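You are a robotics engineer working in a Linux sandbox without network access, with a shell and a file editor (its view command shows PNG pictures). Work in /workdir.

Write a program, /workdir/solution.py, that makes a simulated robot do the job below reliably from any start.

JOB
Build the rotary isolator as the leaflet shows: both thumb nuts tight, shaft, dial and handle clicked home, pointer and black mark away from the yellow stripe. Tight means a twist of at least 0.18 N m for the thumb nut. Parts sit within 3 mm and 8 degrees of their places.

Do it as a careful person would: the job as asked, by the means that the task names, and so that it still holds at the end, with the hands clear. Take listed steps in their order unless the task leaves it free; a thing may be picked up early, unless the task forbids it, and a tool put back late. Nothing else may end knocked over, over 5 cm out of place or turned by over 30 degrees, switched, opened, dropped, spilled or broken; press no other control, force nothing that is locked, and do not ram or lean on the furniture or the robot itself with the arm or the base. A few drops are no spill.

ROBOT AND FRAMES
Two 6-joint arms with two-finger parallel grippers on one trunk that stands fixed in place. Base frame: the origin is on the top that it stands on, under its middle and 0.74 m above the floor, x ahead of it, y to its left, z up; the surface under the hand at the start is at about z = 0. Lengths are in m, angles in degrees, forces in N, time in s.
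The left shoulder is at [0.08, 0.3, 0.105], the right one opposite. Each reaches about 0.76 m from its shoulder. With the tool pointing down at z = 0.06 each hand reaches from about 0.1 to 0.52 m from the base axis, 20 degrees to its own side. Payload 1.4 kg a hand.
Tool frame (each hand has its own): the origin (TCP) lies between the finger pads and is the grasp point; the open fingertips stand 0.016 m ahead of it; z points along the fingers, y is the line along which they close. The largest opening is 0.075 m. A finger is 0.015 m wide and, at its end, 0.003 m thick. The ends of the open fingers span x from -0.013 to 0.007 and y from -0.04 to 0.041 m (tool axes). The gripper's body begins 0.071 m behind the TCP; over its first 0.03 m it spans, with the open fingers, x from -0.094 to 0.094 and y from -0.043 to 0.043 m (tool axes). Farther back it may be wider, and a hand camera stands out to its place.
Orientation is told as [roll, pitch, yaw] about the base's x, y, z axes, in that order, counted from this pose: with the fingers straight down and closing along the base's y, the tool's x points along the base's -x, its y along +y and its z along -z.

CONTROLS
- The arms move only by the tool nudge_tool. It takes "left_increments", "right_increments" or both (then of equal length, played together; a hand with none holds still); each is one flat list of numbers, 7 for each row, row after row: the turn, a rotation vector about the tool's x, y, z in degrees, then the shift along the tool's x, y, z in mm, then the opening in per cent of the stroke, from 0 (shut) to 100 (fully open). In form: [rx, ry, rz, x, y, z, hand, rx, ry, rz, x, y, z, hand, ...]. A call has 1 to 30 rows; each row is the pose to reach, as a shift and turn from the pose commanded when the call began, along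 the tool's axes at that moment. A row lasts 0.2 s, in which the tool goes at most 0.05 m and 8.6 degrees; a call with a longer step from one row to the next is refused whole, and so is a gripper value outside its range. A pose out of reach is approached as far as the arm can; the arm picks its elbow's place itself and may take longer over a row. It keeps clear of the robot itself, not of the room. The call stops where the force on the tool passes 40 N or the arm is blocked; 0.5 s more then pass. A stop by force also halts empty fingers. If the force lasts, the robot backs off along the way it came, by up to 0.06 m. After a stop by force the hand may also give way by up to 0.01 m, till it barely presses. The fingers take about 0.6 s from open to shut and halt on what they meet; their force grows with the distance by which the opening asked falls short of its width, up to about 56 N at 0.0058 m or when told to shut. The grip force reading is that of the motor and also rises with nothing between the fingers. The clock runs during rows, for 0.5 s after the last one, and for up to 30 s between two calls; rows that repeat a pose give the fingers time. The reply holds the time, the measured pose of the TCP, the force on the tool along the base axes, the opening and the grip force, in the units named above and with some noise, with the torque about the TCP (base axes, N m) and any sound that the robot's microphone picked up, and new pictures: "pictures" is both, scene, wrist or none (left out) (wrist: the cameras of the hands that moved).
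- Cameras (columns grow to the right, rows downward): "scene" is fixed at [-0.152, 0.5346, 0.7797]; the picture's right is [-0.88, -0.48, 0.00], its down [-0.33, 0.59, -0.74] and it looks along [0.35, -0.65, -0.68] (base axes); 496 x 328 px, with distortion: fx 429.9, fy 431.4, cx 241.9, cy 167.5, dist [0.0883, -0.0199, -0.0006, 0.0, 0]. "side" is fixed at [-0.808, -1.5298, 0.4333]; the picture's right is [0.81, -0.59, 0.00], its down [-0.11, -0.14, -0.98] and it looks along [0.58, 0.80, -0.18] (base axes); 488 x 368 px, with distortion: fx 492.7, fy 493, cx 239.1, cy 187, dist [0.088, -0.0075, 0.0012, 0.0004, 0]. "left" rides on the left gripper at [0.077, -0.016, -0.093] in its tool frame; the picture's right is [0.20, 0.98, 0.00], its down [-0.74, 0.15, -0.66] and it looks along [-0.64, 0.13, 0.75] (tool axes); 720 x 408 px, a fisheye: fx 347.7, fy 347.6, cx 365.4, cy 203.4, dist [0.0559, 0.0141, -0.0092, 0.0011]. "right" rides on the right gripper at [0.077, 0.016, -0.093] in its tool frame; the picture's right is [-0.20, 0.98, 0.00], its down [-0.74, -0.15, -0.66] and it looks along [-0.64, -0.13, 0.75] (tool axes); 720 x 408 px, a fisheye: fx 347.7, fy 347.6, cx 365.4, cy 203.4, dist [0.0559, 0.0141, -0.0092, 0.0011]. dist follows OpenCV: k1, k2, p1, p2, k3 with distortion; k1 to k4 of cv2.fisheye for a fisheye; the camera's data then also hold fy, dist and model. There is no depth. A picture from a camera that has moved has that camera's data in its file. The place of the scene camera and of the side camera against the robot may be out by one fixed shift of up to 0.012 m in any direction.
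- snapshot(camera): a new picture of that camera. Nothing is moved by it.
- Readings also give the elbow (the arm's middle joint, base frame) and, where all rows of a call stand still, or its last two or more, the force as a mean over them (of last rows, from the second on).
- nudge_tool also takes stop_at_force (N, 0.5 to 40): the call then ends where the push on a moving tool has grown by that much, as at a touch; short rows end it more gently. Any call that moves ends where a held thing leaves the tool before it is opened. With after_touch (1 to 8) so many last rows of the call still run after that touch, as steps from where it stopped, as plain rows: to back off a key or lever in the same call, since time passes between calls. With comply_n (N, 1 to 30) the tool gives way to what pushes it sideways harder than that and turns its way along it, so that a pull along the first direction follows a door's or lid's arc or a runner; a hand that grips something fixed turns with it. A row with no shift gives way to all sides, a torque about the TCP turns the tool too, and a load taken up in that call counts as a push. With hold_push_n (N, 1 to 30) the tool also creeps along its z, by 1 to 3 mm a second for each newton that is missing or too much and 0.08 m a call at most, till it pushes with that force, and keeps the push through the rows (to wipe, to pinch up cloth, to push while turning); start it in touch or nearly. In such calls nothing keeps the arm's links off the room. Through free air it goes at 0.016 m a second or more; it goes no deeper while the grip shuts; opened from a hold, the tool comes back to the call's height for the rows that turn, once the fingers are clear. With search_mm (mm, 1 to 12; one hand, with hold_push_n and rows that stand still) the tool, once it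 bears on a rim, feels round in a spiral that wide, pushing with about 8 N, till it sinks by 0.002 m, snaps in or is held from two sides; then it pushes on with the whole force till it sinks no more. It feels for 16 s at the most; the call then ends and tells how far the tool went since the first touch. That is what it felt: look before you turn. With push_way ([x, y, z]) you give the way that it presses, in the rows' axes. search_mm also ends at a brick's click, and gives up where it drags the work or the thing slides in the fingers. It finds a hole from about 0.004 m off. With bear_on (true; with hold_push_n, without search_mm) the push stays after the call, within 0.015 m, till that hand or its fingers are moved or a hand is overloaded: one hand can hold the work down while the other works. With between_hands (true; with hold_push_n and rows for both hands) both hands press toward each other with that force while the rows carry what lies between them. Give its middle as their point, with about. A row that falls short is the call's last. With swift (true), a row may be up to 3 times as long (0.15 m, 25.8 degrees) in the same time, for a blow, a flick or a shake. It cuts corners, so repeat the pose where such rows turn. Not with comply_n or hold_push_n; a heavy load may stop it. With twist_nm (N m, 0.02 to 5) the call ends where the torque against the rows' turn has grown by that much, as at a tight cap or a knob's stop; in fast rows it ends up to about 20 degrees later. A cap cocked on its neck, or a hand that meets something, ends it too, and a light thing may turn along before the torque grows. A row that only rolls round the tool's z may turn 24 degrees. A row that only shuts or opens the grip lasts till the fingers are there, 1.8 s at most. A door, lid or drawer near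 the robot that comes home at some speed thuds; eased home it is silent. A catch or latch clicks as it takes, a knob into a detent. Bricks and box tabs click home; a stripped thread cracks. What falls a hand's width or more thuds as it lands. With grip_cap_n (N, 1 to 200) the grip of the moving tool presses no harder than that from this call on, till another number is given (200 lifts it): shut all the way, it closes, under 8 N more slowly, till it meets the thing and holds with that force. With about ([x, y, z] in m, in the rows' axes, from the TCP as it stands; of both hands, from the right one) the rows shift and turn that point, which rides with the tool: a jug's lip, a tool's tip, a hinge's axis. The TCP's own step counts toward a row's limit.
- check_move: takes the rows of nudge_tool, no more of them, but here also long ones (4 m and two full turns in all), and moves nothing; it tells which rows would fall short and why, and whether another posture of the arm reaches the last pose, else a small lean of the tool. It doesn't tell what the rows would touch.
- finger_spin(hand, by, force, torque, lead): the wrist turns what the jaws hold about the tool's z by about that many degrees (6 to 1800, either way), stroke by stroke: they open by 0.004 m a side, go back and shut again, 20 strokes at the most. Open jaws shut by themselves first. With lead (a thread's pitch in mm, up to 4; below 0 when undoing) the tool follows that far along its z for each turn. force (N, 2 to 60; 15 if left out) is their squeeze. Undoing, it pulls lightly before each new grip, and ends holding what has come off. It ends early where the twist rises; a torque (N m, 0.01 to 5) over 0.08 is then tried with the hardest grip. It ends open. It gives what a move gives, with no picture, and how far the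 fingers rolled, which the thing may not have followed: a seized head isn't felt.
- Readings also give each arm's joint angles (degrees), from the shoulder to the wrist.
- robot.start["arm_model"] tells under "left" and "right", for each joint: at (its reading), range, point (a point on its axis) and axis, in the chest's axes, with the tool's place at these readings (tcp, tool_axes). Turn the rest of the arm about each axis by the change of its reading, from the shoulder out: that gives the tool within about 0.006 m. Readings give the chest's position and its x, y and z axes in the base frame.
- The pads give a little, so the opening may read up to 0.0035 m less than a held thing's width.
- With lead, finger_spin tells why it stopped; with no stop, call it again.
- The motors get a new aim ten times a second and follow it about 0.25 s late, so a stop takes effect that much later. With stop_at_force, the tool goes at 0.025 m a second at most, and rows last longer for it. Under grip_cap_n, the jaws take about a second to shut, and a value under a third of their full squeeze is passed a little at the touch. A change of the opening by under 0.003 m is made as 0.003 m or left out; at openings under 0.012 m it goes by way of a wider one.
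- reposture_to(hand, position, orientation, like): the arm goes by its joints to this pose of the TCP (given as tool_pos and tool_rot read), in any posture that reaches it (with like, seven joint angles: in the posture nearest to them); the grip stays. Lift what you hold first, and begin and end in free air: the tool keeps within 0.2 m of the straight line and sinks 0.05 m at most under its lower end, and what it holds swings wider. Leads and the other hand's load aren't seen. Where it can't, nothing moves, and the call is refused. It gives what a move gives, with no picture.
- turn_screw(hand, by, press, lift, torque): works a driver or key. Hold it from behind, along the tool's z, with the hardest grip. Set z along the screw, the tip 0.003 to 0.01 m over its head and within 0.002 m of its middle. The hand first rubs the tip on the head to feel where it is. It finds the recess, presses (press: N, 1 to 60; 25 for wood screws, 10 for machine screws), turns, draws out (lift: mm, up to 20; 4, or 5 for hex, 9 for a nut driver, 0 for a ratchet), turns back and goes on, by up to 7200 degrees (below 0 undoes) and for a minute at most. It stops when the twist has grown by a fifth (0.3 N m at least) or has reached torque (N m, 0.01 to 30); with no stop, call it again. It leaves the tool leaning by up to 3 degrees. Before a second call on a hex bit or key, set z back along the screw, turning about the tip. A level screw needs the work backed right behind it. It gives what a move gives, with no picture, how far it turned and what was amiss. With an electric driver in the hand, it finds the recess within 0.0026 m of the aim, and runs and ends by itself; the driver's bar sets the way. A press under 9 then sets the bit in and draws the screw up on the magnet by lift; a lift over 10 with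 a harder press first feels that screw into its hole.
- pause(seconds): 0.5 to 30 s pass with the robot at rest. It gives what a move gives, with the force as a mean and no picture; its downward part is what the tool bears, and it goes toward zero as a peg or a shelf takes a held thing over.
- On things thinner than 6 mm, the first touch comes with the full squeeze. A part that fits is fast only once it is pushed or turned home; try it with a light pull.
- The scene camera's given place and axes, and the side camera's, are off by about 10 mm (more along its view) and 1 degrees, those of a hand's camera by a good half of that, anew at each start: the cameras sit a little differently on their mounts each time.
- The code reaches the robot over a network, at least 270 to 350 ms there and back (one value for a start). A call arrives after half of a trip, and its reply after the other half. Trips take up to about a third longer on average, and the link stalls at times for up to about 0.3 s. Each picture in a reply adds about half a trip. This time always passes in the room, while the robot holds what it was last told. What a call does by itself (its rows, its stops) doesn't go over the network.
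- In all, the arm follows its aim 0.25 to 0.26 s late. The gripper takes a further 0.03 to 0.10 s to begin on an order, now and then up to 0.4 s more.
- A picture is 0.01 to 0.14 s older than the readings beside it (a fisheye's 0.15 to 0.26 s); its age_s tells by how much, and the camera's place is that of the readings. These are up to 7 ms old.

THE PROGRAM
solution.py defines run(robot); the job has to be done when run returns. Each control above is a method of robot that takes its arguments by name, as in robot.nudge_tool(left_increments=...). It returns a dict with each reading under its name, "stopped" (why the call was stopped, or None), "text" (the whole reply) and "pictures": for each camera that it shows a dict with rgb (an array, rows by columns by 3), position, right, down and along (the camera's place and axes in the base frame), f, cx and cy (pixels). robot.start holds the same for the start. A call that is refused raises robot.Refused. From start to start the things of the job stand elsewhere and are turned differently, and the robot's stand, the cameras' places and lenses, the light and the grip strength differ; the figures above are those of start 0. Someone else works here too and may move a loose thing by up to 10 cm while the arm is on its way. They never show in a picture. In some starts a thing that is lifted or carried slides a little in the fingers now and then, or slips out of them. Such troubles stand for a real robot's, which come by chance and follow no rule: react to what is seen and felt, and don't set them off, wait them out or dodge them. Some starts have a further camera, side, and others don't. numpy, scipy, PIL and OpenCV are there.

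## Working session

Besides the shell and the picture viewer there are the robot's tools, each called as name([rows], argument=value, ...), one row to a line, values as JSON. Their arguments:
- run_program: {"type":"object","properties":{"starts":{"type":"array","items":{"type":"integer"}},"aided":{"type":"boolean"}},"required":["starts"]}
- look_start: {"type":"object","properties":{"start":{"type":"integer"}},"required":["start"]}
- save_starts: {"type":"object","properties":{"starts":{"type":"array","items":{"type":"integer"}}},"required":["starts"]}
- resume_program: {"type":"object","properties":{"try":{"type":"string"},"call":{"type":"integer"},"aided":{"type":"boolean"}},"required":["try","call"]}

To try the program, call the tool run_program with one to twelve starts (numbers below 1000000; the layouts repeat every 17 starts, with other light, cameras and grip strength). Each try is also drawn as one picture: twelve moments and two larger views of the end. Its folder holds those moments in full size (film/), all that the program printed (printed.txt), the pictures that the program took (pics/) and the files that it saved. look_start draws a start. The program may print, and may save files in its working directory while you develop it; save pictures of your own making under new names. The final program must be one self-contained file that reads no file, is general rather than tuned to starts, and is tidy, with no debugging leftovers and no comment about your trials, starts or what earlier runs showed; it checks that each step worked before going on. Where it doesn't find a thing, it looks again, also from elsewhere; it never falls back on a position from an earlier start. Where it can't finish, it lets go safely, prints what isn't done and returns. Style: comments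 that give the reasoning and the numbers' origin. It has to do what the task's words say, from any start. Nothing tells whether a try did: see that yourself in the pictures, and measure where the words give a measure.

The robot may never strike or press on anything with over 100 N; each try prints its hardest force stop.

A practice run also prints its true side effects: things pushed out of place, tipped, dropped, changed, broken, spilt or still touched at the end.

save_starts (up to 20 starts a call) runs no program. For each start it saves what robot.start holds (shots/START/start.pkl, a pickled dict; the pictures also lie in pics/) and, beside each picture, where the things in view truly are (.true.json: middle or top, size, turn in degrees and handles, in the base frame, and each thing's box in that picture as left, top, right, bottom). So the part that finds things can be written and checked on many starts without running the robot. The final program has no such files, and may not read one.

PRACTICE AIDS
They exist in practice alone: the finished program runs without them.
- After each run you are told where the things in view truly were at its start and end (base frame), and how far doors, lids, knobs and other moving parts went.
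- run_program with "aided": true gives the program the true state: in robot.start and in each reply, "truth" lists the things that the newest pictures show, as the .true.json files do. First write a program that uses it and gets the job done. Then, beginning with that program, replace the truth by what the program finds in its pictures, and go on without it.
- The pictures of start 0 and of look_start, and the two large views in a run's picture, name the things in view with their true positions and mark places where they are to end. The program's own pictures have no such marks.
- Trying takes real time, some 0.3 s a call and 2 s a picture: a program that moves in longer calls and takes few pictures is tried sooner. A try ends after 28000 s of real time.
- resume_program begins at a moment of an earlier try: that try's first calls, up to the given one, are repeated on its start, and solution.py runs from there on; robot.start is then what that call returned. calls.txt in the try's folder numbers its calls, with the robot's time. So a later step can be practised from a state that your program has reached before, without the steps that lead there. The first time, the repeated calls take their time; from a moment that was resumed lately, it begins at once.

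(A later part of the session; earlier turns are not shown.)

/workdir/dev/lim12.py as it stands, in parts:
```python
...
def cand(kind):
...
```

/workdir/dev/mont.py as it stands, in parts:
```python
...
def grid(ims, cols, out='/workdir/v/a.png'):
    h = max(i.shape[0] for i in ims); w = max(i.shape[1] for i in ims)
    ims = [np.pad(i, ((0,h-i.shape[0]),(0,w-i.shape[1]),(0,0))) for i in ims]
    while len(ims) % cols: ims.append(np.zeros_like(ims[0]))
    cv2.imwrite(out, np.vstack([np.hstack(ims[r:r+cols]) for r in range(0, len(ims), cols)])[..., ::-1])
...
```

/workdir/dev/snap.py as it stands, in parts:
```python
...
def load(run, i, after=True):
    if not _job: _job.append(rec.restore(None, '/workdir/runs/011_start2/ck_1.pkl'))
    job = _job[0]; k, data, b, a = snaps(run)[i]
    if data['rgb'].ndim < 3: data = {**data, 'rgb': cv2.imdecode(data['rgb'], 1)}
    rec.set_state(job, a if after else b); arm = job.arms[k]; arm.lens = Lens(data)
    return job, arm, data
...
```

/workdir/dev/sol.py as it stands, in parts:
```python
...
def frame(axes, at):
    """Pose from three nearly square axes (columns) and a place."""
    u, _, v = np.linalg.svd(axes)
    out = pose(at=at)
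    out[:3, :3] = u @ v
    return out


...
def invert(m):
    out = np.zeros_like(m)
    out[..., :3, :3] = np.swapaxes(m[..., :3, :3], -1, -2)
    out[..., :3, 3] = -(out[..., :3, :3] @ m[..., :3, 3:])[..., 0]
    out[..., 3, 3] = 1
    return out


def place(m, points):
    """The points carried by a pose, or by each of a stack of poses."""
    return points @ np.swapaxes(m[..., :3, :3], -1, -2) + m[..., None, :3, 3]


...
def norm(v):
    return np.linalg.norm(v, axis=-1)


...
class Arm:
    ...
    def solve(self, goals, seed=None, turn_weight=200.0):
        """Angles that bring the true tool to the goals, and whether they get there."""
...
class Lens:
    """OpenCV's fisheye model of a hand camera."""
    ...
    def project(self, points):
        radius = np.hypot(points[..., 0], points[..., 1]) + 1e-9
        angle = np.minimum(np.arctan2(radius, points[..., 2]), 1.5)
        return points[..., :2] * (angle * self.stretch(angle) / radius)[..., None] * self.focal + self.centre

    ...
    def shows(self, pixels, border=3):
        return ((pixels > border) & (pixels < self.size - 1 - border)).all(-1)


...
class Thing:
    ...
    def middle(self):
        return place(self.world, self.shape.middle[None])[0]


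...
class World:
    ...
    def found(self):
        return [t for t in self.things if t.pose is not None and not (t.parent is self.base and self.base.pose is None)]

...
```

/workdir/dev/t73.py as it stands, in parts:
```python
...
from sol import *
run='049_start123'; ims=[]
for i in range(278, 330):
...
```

View /workdir/v/a.png

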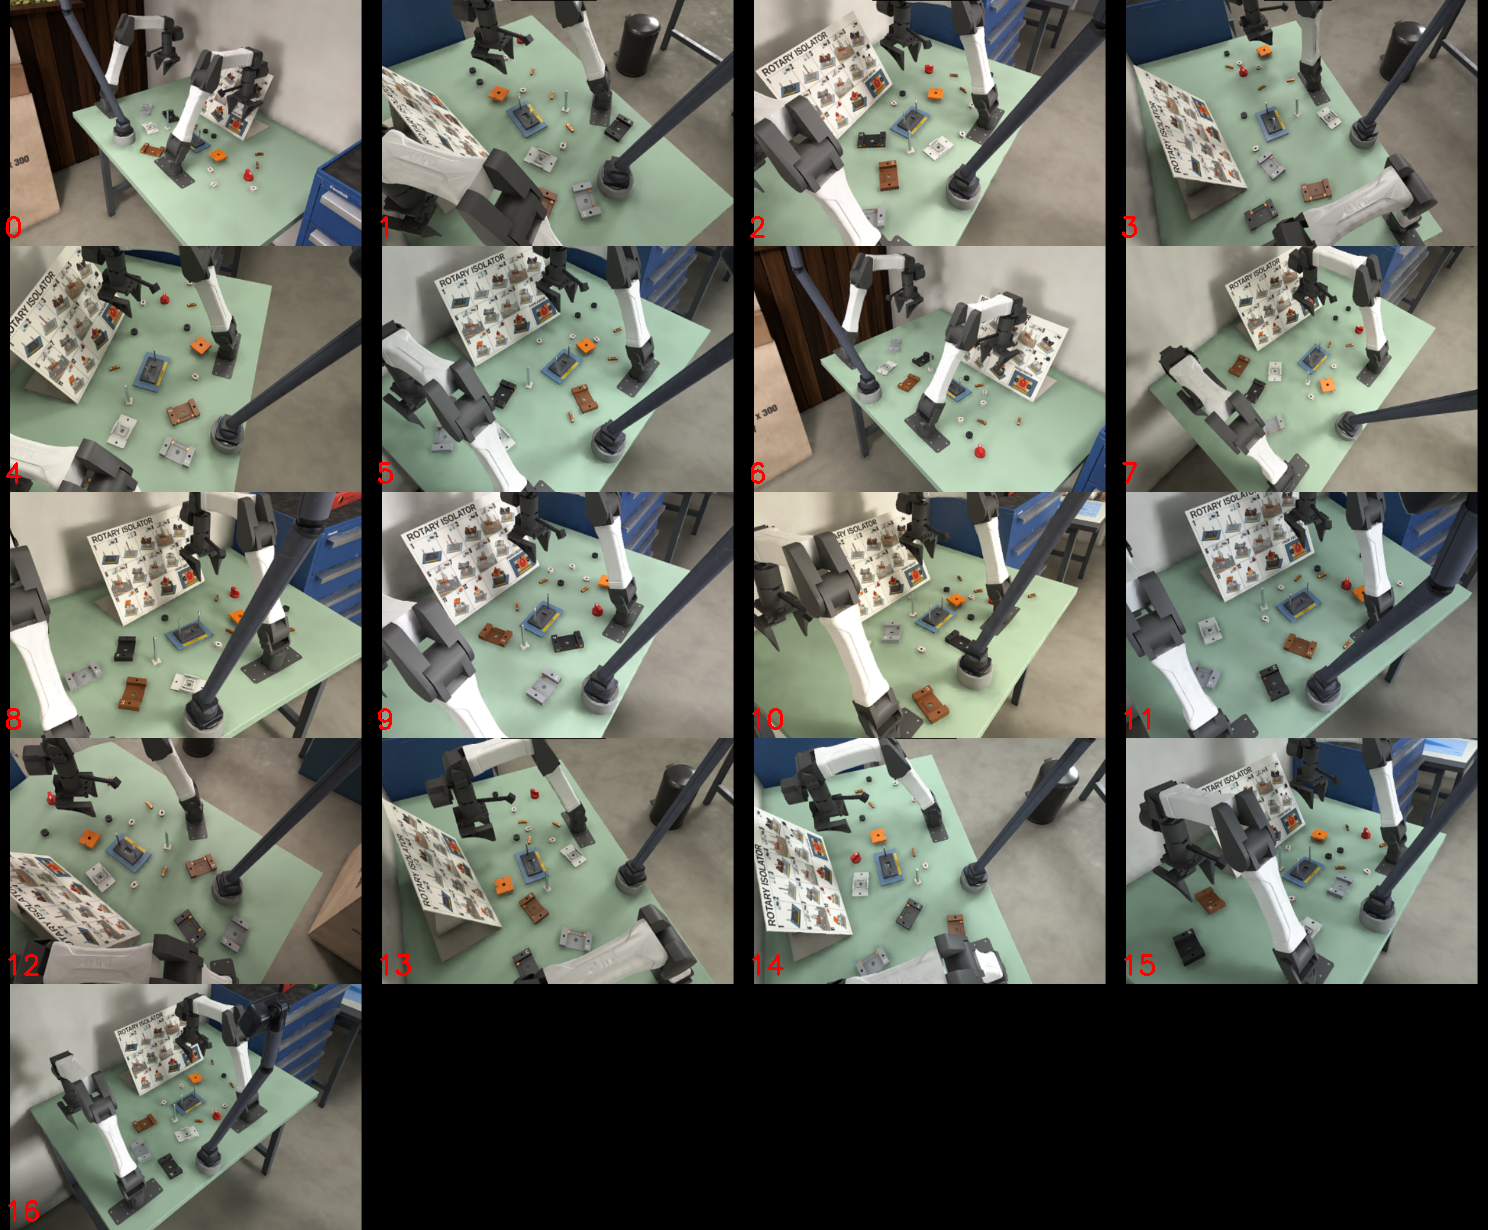

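```bash
cd /workdir/dev; export OMP_NUM_THREADS=1; python - <<'EOF'
import json, cv2
from sol import *
def cam(n):
    d=json.load(open(f'/workdir/runs/051_start133/pics/{n}_right.json')); d['rgb']=np.zeros((408,720,3)); return d, Lens(d), frame(np.c_[d['right'],d['down'],d['along']], np.array(d['position'])*1000)
def rays(n, px):
    d,l,T=cam(n); r=l.rays(np.array([719,407])-np.array(px,float))@T[:3,:3].T; return T[:3,3], r
for n,px in ((562,[(322,25),(330,120),(338,215)]),(564,[(573,308),(600,355),(630,405)])):
    o,r=rays(n,px); print(n,o.round(),np.degrees(np.arctan2(r[:,1],r[:,0])).round(1), r[:,2].round(2))
    globals()[f'L{n}']=(o[:2], (r[:,:2]/norm(r[:,:2])[:,None]).mean(0))
t=np.linalg.solve(np.c_[L562[1],-L564[1]], L564[0]-L562[0]); print('corner', L562[0]+t[0]*L562[1])
o,r=rays(564,[(400,378),(560,315),(700,250),(628,250)]); print((o+r*(-o[2]/r[:,2])[:,None]).round())
o,r=rays(562,[(100,243),(500,205),(282,255)]); print((o+r*(-o[2]/r[:,2])[:,None]).round())
EOF
python - <<'EOF'
import sys; sys.path.insert(0,'/workdir/dev')
import glob, pickle, rec
from sol import *
# distance of parts to the nearest fence, by layout
for l in range(17):
    ds=[d for d in sorted(glob.glob('/workdir/runs/0[2-4]*_start*')) if int(d.split('start')[-1])%17==l and glob.glob(d+'/ck_e.pkl')]
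    job=pickle.load(open(ds[-1]+'/ck_e.pkl','rb'))[1]
    g=sorted((round(-(job.fences[:,:2]@t.middle[:2]+job.fences[:,2]).max()), t.kind, int(np.degrees(np.arctan2(*job.fences[(job.fences[:,:2]@t.middle[:2]+job.fences[:,2]).argmax(),1::-1])))) for t in job.found())
    print(l, g[:3])
EOF
```

```text
562 [ 274. -473.   93.] [-87.6 -87.3 -86.8] [ 0.21 -0.05 -0.32]
564 [ 240. -489.  229.] [-78.4 -77.8 -76.7] [-0.75 -0.65 -0.53]
corner [ 285.3322931  -698.00724026]
[[ 118. -711.    0.]
 [ 269. -689.    0.]
 [ 397. -682.    0.]
 [ 332. -653.    0.]]
[[ 518. -734.    0.]
 [ 155. -732.    0.]
 [ 326. -679.    0.]]
0 [(171, 'cam', -88), (226, 'handle', -88), (254, 'bridge', -88)]
1 [(157, 'handle', -47), (207, 'nut', 0), (224, 'cam', -42)]
2 [(109, 'bridge', -87), (118, 'nut', -87), (206, 'bridge', -87)]
3 [(97, 'nut', -92), (166, 'dial', -92), (179, 'bridge', -92)]
4 [(93, 'cam', -91), (203, 'bridge', -91), (209, 'handle', -91)]
5 [(144, 'grey deck', 87), (150, 'handle', -90), (188, 'nut', -90)]
6 [(195, 'grey deck', 83), (240, 'bridge', -90), (241, 'handle', -91)]
7 [(117, 'cam', -87), (189, 'nut', -87), (193, 'bridge', -88)]
8 [(151, 'nut', -92), (202, 'cam', -92), (225, 'bridge', -92)]
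9 [(128, 'nut', -90), (226, 'end plate', 88), (241, 'cam', -90)]
10 [(183, 'bridge', -90), (246, 'bridge', -89), (281, 'brown deck', 96)]
11 [(172, 'nut', -91), (177, 'cam', -91), (194, 'grey deck', 86)]
12 [(165, 'handle', -41), (190, 'nut', 0), (276, 'bridge', -43)]
13 [(129, 'nut', -90), (196, 'handle', -90), (248, 'cam', -90)]
14 [(79, 'nut', -89), (133, 'bridge', -89), (138, 'cam', -89)]
15 [(142, 'black deck', 91), (199, 'bridge', -88), (210, 'handle', -88)]
16 [(147, 'nut', -90), (235, 'bridge', -9), (270, 'nut', -91)]
```

```bash
cd /workdir/dev; export OMP_NUM_THREADS=1; cat > t79.py <<'EOF'
import sys, snap, mont
from sol import *
run='049_start123'; cand=[]
for i in range(278, 520, 1):
    job, arm, data = snap.load(run, i); cam = arm.tool @ arm.mount
    p = place(invert(cam), np.array([[300., -720, 0],[300., -740, 120]]))
    if arm.side=='right' and (p[:,2] > 0).all() and arm.lens.shows(arm.lens.project(p), 10).all(): cand.append((cam[1,3], i))
cand.sort(); ims=[]
pick=[cand[0][1], cand[len(cand)//3][1], cand[2*len(cand)//3][1], cand[-1][1]]
for i in pick:
    job, arm, data = snap.load(run, i); cam = arm.tool @ arm.mount; im=data['rgb'].copy()
    edge=job.fences[np.argmax(job.fences[:,:2]@[300,-720]+job.fences[:,2])]; y0=(-edge[2]-edge[0]*300)/edge[1]
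    for dy,c in ((0,(255,0,0)),(-50,(255,255,0)),(-100,(0,255,0))):
        pts=np.array([[x,y0+dy,z] for x in (250,300,350,400) for z in range(-740,160,20)],float); p=place(invert(cam),pts)
        for u,v in arm.lens.project(p[p[:,2]>0]): cv2.circle(im,(int(u),int(v)),1,c,-1) if False else None
    im=im[::-1,::-1].copy(); cv2.putText(im,f'{i}',(4,20),0,0.6,(255,0,0),2); ims.append(im); print(i, cam[:3,3].round(), round(y0))
mont.grid(ims,2)
EOF
python t79.py
```

```text
320 [ 211. -561.  302.] -661
341 [ 206. -559.  297.] -661
378 [ 199. -425.  304.] -661
330 [ 201. -423.  306.] -661
```

View /workdir/v/a.png

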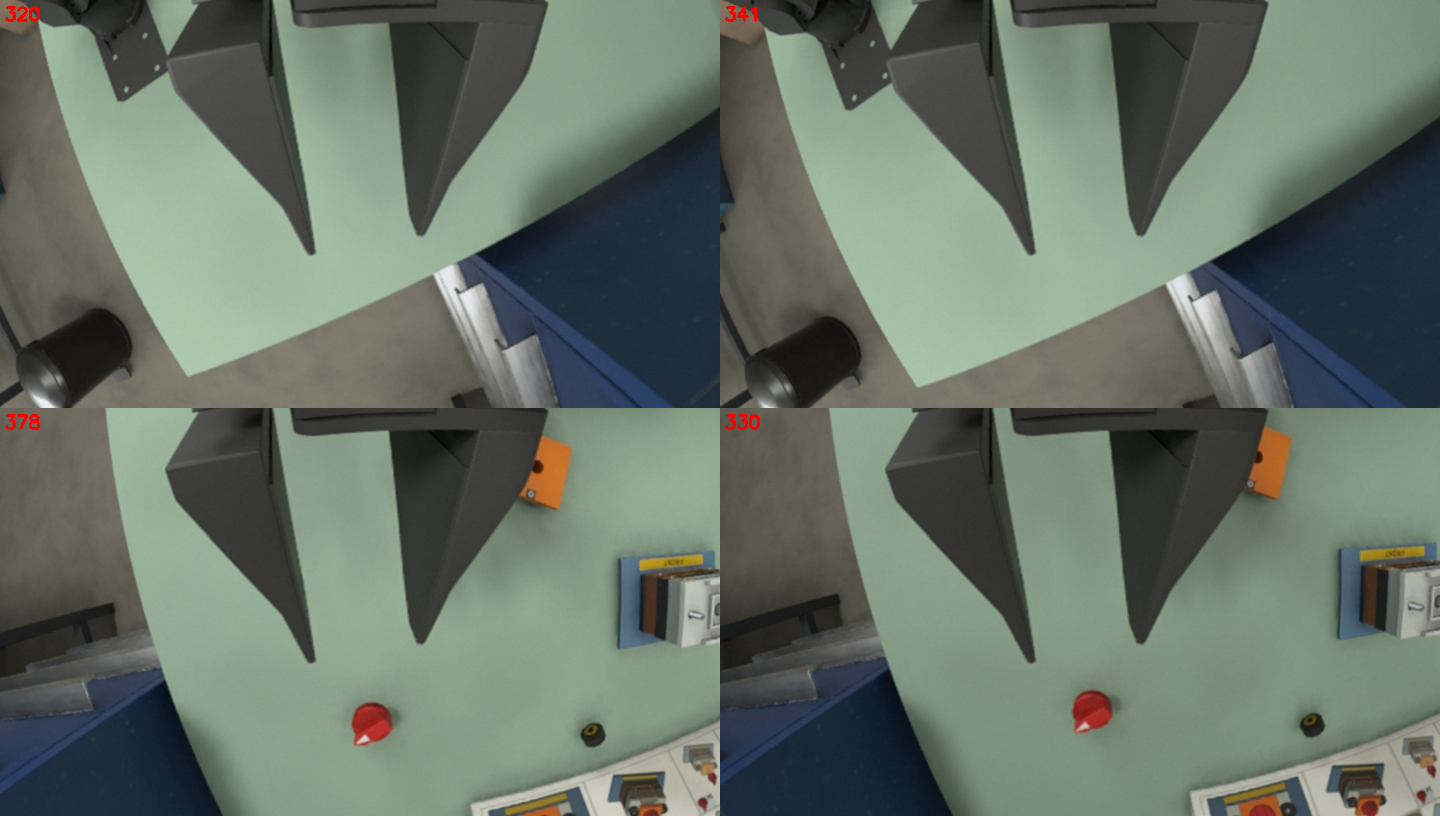

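```bash
cd /workdir; cmp solution.py dev/final_051.py && echo same; wc -l dev/src/*.py; ls; ls runs 2>/dev/null | tail -15
```

```text
same
   110 dev/src/a_maths.py
   255 dev/src/b_shapes.py
   206 dev/src/c_arm.py
   236 dev/src/d_picture.py
   511 dev/src/e_world.py
   373 dev/src/f_moves.py
   407 dev/src/g_hands.py
   276 dev/src/h_job.py
   116 dev/src/i_nuts.py
    76 dev/src/j_run.py
  2566 total
dev
pics
runs
shots
solution.py
start0
v
050_start124
050_start125
051_start126
051_start127
051_start128
051_start129
051_start130
051_start132
051_start133
051_start134
051_start135
051_start136
051_start137
051_start138
fake2
```

```bash
cd /workdir; cat dev/src/f_moves.py
```

```text
# --------------------------------------------------------------------------- moving about

FAR = 30.0                                      # gaps beyond this are not worked out
SPOTS = CHART[::12, ::12].reshape(-1, 3)
# The robot won't move nearer to itself than some balls and rods allow; these were fitted, within
# 4 mm, to what check_move passes.  A ball is x, y, z, radius; a finger's y counts from its pad.
LINK_RADIUS = 54.0
CAMERA_BALL = np.array([77.0, 16, -93, 22])
HAND_BALLS = np.array([[-11.0, 0, -80, 43], [-67, 0, -83, 44]])
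FINGER_BALLS = np.array([[-5.0, -2, -3, 15], [-10, -4, -57, 32], [-75, 20, -62, 11]])
POLE_RODS = (((32, 0, 0), (-123, 0, 450), 22), ((6, 0, 0), (6, 0, 35), 49))


class Trouble(Exception):
    """A step did not work; the state of things has been noted, so it can be tried anew."""


class NoWay(Trouble):
    """No route was found; nothing has moved."""


class Lost(Exception):
    """Something that the job needs was searched for in vain."""


class Mover(World):
    """Plans and makes moves that keep clear of everything known."""

    def __init__(self, robot):
        super().__init__(robot)
        self.robot, self.random = robot, np.random.default_rng(0)
        # Postures with the hand up and its camera looking down, to choose views and detours from.
        low, high = np.array([[-125, -50, 40, -20, 30, -115], [125, 60, 150, 85, 150, 115]]) * DEG
        for arm in self.arms:
            q = self.random.uniform(low, high, (100000, 6))
            tool = in_lots(arm.tool_at, q, 5000)
            camera = tool @ arm.mount
            arm.park = arm.home
            arm.postures = q[(camera[:, 2, 2] < -0.72) & (camera[:, 2, 3] < 370) & (tool[:, 2, 3] > 110)]
        for arm in self.arms:
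            self.glimpse(arm, self.take_in(arm, robot.start["pictures"][arm.side]))

    def other(self, arm):
        return self.arms[arm is self.arms[0]]

    @staticmethod
    def links(pivots):
        """Points along upper arm, forearm and wrist."""
        share = np.array([0.25, 0.5, 0.75, 1.0])[:, None]
        return np.concatenate([pivots[..., i, None, :] * (1 - share) + pivots[..., i + 1, None, :] * share
                               for i in range(1, 5)], -2)

    @staticmethod
    def hand_gap(in_hand, shape, opening):
        """Gap between the gripper and a shape at each of these poses in the tool's frame."""
        gap = np.full(len(in_hand), FAR)
        near = hand_distance(place(in_hand, shape.middle[None])[:, 0], opening) < shape.radius + FAR
        if near.any():
            tips = hand_points(opening)
            tips = tips[tips[:, 2] > -12]
            gap[near] = np.minimum(hand_distance(place(in_hand[near], shape.hull_points), opening).min(1),
                                   shape.distance(place(invert(in_hand[near]), tips)).min(1))
        return np.minimum(gap, FAR)

    @staticmethod
    def part_gap(poses, shape, other):
        """Gap between a shape at each of these poses in another's frame, and that other."""
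        gap = np.full(len(poses), FAR)
        near = other.distance(place(poses, shape.middle[None])[:, 0]) < shape.radius + FAR
        if near.any():
            gap[near] = np.minimum(other.distance(place(poses[near], shape.hull_points)).min(1),
                                   shape.distance(place(invert(poses[near]), other.hull_points)).min(1))
        return np.minimum(gap, FAR)

    def own_gap(self, arm, q, opening):
        """Gap of an arm to the pole, the arms' feet and its own shoulder and upper arm: as the
        robot's own check sees it, which goes by the readings, and as it truly is."""
        tool, pivots, _ = arm.chain(q)
        finger = FINGER_BALLS + [0, opening / 2, 0, 0]
        camera = CAMERA_BALL * [1, -np.sign(arm.shoulder[1]), 1, 1]
        balls = np.vstack([camera, HAND_BALLS, finger, finger * [1, -1, 1, 1]])
        middles, ahead = place(tool, balls[:, :3]), (pivots[:, 1] - pivots[:, 0]) * [1, 1, 0]
        motor = arm.shoulder + 44 * ahead / norm(ahead)[:, None] + 97 * UP
        gaps = [norm(middles - motor[:, None]) - 25, rod_distance(middles, pivots[:, 1], pivots[:, 2]) - 42]
        gaps += [norm(np.maximum(np.abs(middles - a.shoulder) - [7, 72, 46], 0)) - 33 for a in self.arms]
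        gaps = [gap - balls[:, 3] for gap in gaps]
        points = np.concatenate([middles, self.links(pivots)], 1)
        radii = np.r_[balls[:, 3], np.full(points.shape[1] - len(balls), LINK_RADIUS)]
        gaps += [rod_distance(points, np.array(a), np.array(b)) - radius - radii for a, b, radius in POLE_RODS]
        gripper, true = hand_points(opening), arm.tool_at(q)
        gaps += [FIXTURES.distance(place(true, gripper[gripper[:, 0] < 10][::3])) - 3,
                 FIXTURES.distance(place(true, arm.mount[None, :3, 3])) - 18]
        return np.concatenate(gaps, 1).min(1)

    def room_gap(self, arm, q, opening, load=None, parked=False):
        """Gap of the arm to the robot, and to the leaflet and the fences less 10 mm for what the
        chart may be off.  The other arm counts as it stands, or as parked."""
        def links(arm, q):
            return self.links(place(arm.foot, arm.chain(arm.true_joints(q))[1]))

        tools, gaps = arm.tool_at(q), [self.own_gap(arm, q, opening)]
        hand, limbs = place(tools, hand_points(opening)[::3]), links(arm, q)
        if load is not None:
            part = place(tools @ load[1], load[0].hull_points[::6])
            gaps.append(FIXTURES.distance(part + 2 * UP).min(1))
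            hand = np.concatenate([hand, part], 1)
        other = self.other(arm)
        stands = other.park if parked else other.q
        theirs = cKDTree(np.vstack([links(other, stands), place(other.tool_at(stands), hand_points(STROKE)[::3])]))
        gaps += [theirs.query(hand[:, ::4])[0].min(1) - LINK_RADIUS - 10,
                 theirs.query(limbs)[0].min(1) - 2 * LINK_RADIUS - 10]
        for points, radius in ((hand, 10), (limbs, LINK_RADIUS + 10)):
            gaps.append(-(points[..., :2] @ self.fences[:, :2].T + self.fences[:, 2]).max((1, 2)) - radius)
            if self.leaflet is not None:
                # An arm whose camera has not yet seen known things may be 30 mm off the chart.
                doubt = 30 / (1 + arm.sure_looks)
                gaps.append(LEAFLET.distance(place(invert(self.leaflet), points)).min(1) - radius - doubt)
        if not self.surveyed:
            # Until the table is known, stay over the height of any part and near the shoulder.
            gaps += [hand[..., 2].min(1) - 115, 370 - norm(hand[..., :2] - arm.shoulder[:2]).max(1)]
        return np.min(gaps, axis=0)

    def things_gap(self, tools, opening, ignore=(), load=None):
        """Gap of the gripper, and of its load (shape, pose in hand), to the things."""
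        gap = np.full(len(tools), FAR)
        for thing in self.found():
            if thing not in ignore and not isinstance(thing.parent, Arm):
                at = thing.world
                gap = np.minimum(gap, self.hand_gap(invert(tools) @ at, thing.shape, opening))
                if load is not None:
                    gap = np.minimum(gap, self.part_gap(invert(at) @ tools @ load[1], load[0], thing.shape))
        return gap

    def gap(self, arm, q):
        """Gap of the arm as it is, with what it holds, to everything."""
        if len(q) > LOT:
            return in_lots(lambda some: self.gap(arm, some), q)
        load = arm.held and (arm.held.shape, arm.held.pose)
        tools, lowest = arm.tool_at(q), hand_points(arm.opening)
        if load:
            lowest = np.vstack([lowest, place(load[1], load[0].corners)])
        return np.min([self.room_gap(arm, q, arm.opening, load), self.things_gap(tools, arm.opening, (), load),
                       place(tools, lowest)[..., 2].min(1)], axis=0)

    def route(self, arm, goal, margin=14.0, search=0):
        """Corners of a free way to a posture, or None.  It goes straight in the joints if it
        can, else back along the fingers, across and in, else round by some raised posture; at
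        last it is sought at random, for `search` rounds."""
        start, known = arm.q, {}
        ends = np.array([start, goal])
        end_gaps, end_places = self.gap(arm, ends), arm.tool_at(ends)[:, :3, 3]

        def spare(q):
            # Near either end the way may be as narrow as it is there.
            away = norm(arm.tool_at(q)[:, None, :3, 3] - end_places)
            needed = end_gaps - 1.5 + 0.1 * np.maximum(away - 30, 0) + np.clip(-end_gaps, 0, 0.4 * away)
            return self.gap(arm, q) - np.minimum(needed.min(1), margin)

        def free(a, b):
            key = a.tobytes() + b.tobytes()
            if key not in known:
                q = arm.between(a, b, pace=0.4)
                known[key] = all(spare(q[k::3]).min() >= 0 for k in range(min(3, len(q))))
            return known[key]

        def raised_by(q, height):
            goal = shift(z=max(height - 55, 0)) @ arm.tool_at(q) @ shift(z=-min(height, 55))
            return arm.solve(goal, q, turn_weight=20.0)[0] if height else q

        heights = (0, 25, 55, 90, 130)
        outs, ins = ([raised_by(q, h) for h in heights] for q in ends)
        pairs = sorted(itertools.product(range(len(heights)), repeat=2), key=sum)
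        ways = [[outs[i], ins[j]] for i, j in pairs]
        detours = arm.postures[np.argsort(norm(arm.postures - start) + norm(arm.postures - goal))[:300]]
        detours = detours[self.gap(arm, detours) > margin][::3][:25]
        ways += [[outs[i], via, ins[j]] for i, j in ((1, 1), (3, 1), (1, 3), (3, 3), (0, 0)) for via in detours]
        refusals = 0
        for way in itertools.chain(ways, self.grown_ways(arm, ends, spare, free, search)):
            corners = [start] + way + [goal]
            corners = [start] + [b for a, b in zip(corners, corners[1:]) if a is not b and norm(a - b) > 0]
            if refusals < 12 and all(free(a, b) for a, b in zip(corners, corners[1:])):
                if self.allowed(arm, corners):
                    return corners
                refusals += 1
        return None

    def grown_ways(self, arm, ends, spare, free, rounds):
        """Grow a tree of short free steps from each end; where they meet, cut the corners."""
        trees = [[ends[0]]], [[ends[1]]]
        for turn in range(rounds):
            tree, other = trees[turn % 2], trees[1 - turn % 2]
            aim = self.random.choice(arm.postures) if turn % 4 > 1 else other[-1][-1]
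            branch = min(tree, key=lambda some: norm(some[-1] - aim))
            tips = np.clip(branch[-1] + self.random.normal(0, 5 * DEG, (40, 6)), arm.low, arm.high)
            room = spare(tips)
            tip = tips[np.argmax(np.where(room < 0, -99, np.minimum(room, 8) / 60 - norm(tips - aim)))]
            if free(branch[-1], tip):
                tree.append(branch + [tip])
                meets = min(other, key=lambda some: norm(some[-1] - tip))
                if free(tip, meets[-1]):
                    way, i = (tree[-1] + meets[::-1])[::1 - 2 * (turn % 2)], 0
                    while i < len(way) - 2:
                        i += 1
                        del way[i:next((j for j in range(len(way) - 1, i, -1) if free(way[i - 1], way[j])), i)]
                    yield way[1:-1]

    def allowed(self, arm, corners):
        """Whether the robot's own check passes the way, with the fingers as they are."""
        q = np.vstack([arm.between(a, b) for a, b in zip(corners, corners[1:])] or corners)
        rows = arm.rows(arm.chain(q[::-(len(q) // 30 + 1)][::-1])[0])
        try:
            reply = self.robot.check_move(**{f"{arm.side}_increments": rows.round(3).ravel().tolist()})
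        except self.robot.Refused:
            return False
        self.log("check", None, None, reply["text"][:200])
        return "every row is in reach" in reply["text"]

    def follow_route(self, arm, corners, look=False, **options):
        """Go along the corners, resting a row at each so that the lagging arm does not cut it.
        A part is carried at half the pace."""
        legs = [arm.between(a, b, 0.5 if arm.held else 1.0) for a, b in zip(corners, corners[1:])] or [corners[0][None]]
        path = np.vstack([np.vstack([leg, leg[-1:]]) for leg in legs])
        return self.step(arm, path, look=look, **options)

    def step(self, arm, path, look=False, still=0, **options):
        """Run a path, with a picture at its end if asked; that has to wait for the arm to rest."""
        if not arm.play(path, max(still, 2 * look), look, **options):
            raise Trouble(f"the {arm.side} arm was stopped: {arm.reply['stopped']}")
        if "out of reach" in arm.reply["text"] and norm((arm.read - arm.chain(path[-1])[0])[:3, 3]) > 5:
            raise Trouble(f"the {arm.side} arm falls short of its aim")
        if look:
            return self.take_in(arm, arm.reply["pictures"][arm.side])

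    def look(self, arm):
        return self.step(arm, arm.q[None], look=True)

    def rest(self, arm):
        """Park an arm out of the other's way."""
        if norm(arm.q - arm.park) > 3 * DEG:
            corners = self.route(arm, arm.park, search=100)
            if corners:
                self.follow_route(arm, corners)

    def choose_park(self, arm):
        """A raised posture on the arm's own side, well clear of everything."""
        choice = np.vstack([arm.home, arm.postures])
        hand = place(arm.tool_at(choice), BODY_POINTS)
        aside = (hand[..., 1] * np.sign(arm.shoulder[1])).min(1) > 210
        choice = choice[aside & (norm(hand[..., :2] - arm.shoulder[:2]).min(1) > 130)]
        arm.park = choice[np.argmax(np.minimum(self.gap(arm, choice), 28) - norm(choice - arm.home))]

    def view(self, arm, spots, worth, farthest=460.0):
        """Take a picture from the posture that shows most of what the spots are worth.
        Returns it and which spots it shows."""
        mask = cv2.dilate(self.finger_mask(arm), np.ones((41, 41)))

        def sharpness(q):
            cameras = arm.tool_at(q) @ arm.mount
            points = place(invert(cameras), spots)
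            pixels, reach = arm.lens.project(points), norm(points)
            shown = arm.lens.shows(pixels, 45) & (reach < farthest) & (cameras[:, 2:3, 3] > 0.62 * reach)
            return (shown & (sample(mask, pixels, cv2.INTER_NEAREST) == 0)) * (1.3 - 0.6 * reach / farthest)

        merit = in_lots(lambda q: sharpness(q) @ worth, arm.postures) * (1 - 0.05 * norm(arm.postures - arm.q))
        # New postures tell more about the arm's errors, and show what was hidden before.
        used = np.array([q for a, q, _ in self.glimpses if a is arm][-8:] + [arm.q])
        merit *= 1 - 0.5 * np.exp(-(norm(arm.postures[:, None] - used).min(1) / 0.6) ** 2)
        order = np.argsort(-merit)
        for group in np.array_split(order, 10):
            group = group[(merit[group] > 0) & (self.gap(arm, arm.postures[group]) > 18)]
            for i in group[:3]:
                corners = self.route(arm, arm.postures[i])
                if corners:
                    return self.follow_route(arm, corners, look=True), sharpness(arm.postures[i:i + 1])[0] > 0
        return None, None

    def survey(self, wanted, worth, arms, pictures):
        """Look over the table until `wanted()` holds, each time at what is worth most of the
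        SPOTS; their worth falls as they are seen."""
        nearer = np.argmin([norm(SPOTS - arm.shoulder) for arm in self.arms], axis=0)
        own = {arm: nearer == i for i, arm in enumerate(self.arms)}
        arm = arms[0]
        for _ in range(pictures):
            if wanted():
                break
            beyond = (SPOTS[:, :2] @ self.fences[:, :2].T + self.fences[:, 2]).max(1) > 100
            arm = max(arms, key=lambda a: (worth * ~beyond)[own[a]].sum() * (2 if a is arm else 1))
            self.rest(self.other(arm))
            keep = worth > 0.01 * worth.max()
            picture, shown = self.view(arm, SPOTS[keep], (worth * np.where(beyond, 0.3, 1))[keep])
            if picture is None:
                worth[own[arm]] *= 0.3
                continue
            worth[np.flatnonzero(keep)[shown]] *= 0.12
            self.drop_doubtful()
            self.search(arm, picture)
            self.glimpse(arm, picture, anew=not self.surveyed)
        return wanted()

    def within_reach(self):
        """Worth of the SPOTS for a search of the whole table."""
        reach = np.min([norm(SPOTS - arm.shoulder) for arm in self.arms], axis=0)
        return np.clip((620 - reach) / 150, 0, 1) * np.clip((SPOTS[:, 0] + 80) / 160, 0, 1)

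    def leave_leaflet(self, arm):
        """A hand may start under the leaflet's sloping board.  It then first draws out along the
        board without turning, as any other move could catch it.  It veers a little to the front,
        for a wall may stand behind."""
        if self.leaflet is None:
            return
        way = self.leaflet[:3, :3] @ [np.sign((invert(self.leaflet) @ arm.tool)[0, 3]), -0.3, 0]
        tools = pose(at=np.outer(np.arange(0, 150, 10), way)) @ arm.tool
        gaps = LEAFLET.distance(place(invert(self.leaflet) @ tools, hand_points(arm.opening))).min(1)
        self.log("leave", None, None, gaps)
        for tool in tools[np.argmax(gaps >= min(70, gaps.max())):0:-1] if gaps[0] < 45 else []:
            path = arm.line(tool, 10.0)
            if path is not None and self.own_gap(arm, path, arm.opening).min() > 15:
                arm.play(path, still=1)
                break

    def tie_in(self, arm):
        """Have an arm look at what the other has found.  Until it has, the two may be 7 degrees
        at odds, and what it finds would be charted centimetres off."""
        self.rest(self.other(arm))
        for _ in range(8):
            known = self.found()
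            if arm.sure_looks >= 4 or not known:
                return
            worth = np.array([t.shape.radius * min(t.seen, 2) for t in known])
            picture, _ = self.view(arm, np.array([t.middle for t in known]), worth)
            if picture is None:
                return
            self.glimpse(arm, picture)

    def explore(self):
        """Find the leaflet and the parts.  One arm goes first: the other stays where it is until
        the leaflet, which may stand right beside it, is on the chart."""
        worth, self.arms[1].park = self.within_reach(), self.arms[1].q
        for pictures in (6, 2, 2):
            self.survey(lambda: False, worth, self.arms[:1], pictures)
            self.find_leaflet()
            if self.leaflet is not None:
                break
        self.leave_leaflet(self.arms[1])
        self.arms[1].park = self.arms[1].q
        self.tie_in(self.arms[1])
        self.survey(lambda: False, worth, self.arms[::-1], 3)
        self.survey(lambda: not self.missing() and all(t.seen > 1 for t in self.things if t.shape.radius > 40),
                    worth, self.arms[::-1], 10)
        self.find_leaflet()
        self.surveyed = True
        for arm in self.arms:
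            self.choose_park(arm)

    def look_for(self, wanted, around):
        """Search round a place, then everywhere."""
        near = np.exp(-0.5 * (norm(SPOTS - around * [1, 1, 0]) / 80) ** 2)
        return self.survey(wanted, near, self.arms, 4) or self.survey(wanted, self.within_reach(), self.arms, 12)

    def insist_on(self, kind, wanted):
        """Search for something that the job can't go on without; the views differ each time."""
        for _ in range(3):
            if wanted() or self.look_for(wanted, next(t.last for t in self.missing() if t.kind == kind)):
                return
        raise Lost(f"the {kind} is nowhere to be seen")

    def drop_doubtful(self, misses=2):
        """A loose thing that pictures fail to show where it should be is missing again."""
        for thing in self.found():
            if thing.parent is None and thing.misses >= min(misses, thing.seen):
                thing.last, thing.pose = thing.pose[:3, 3], None
```

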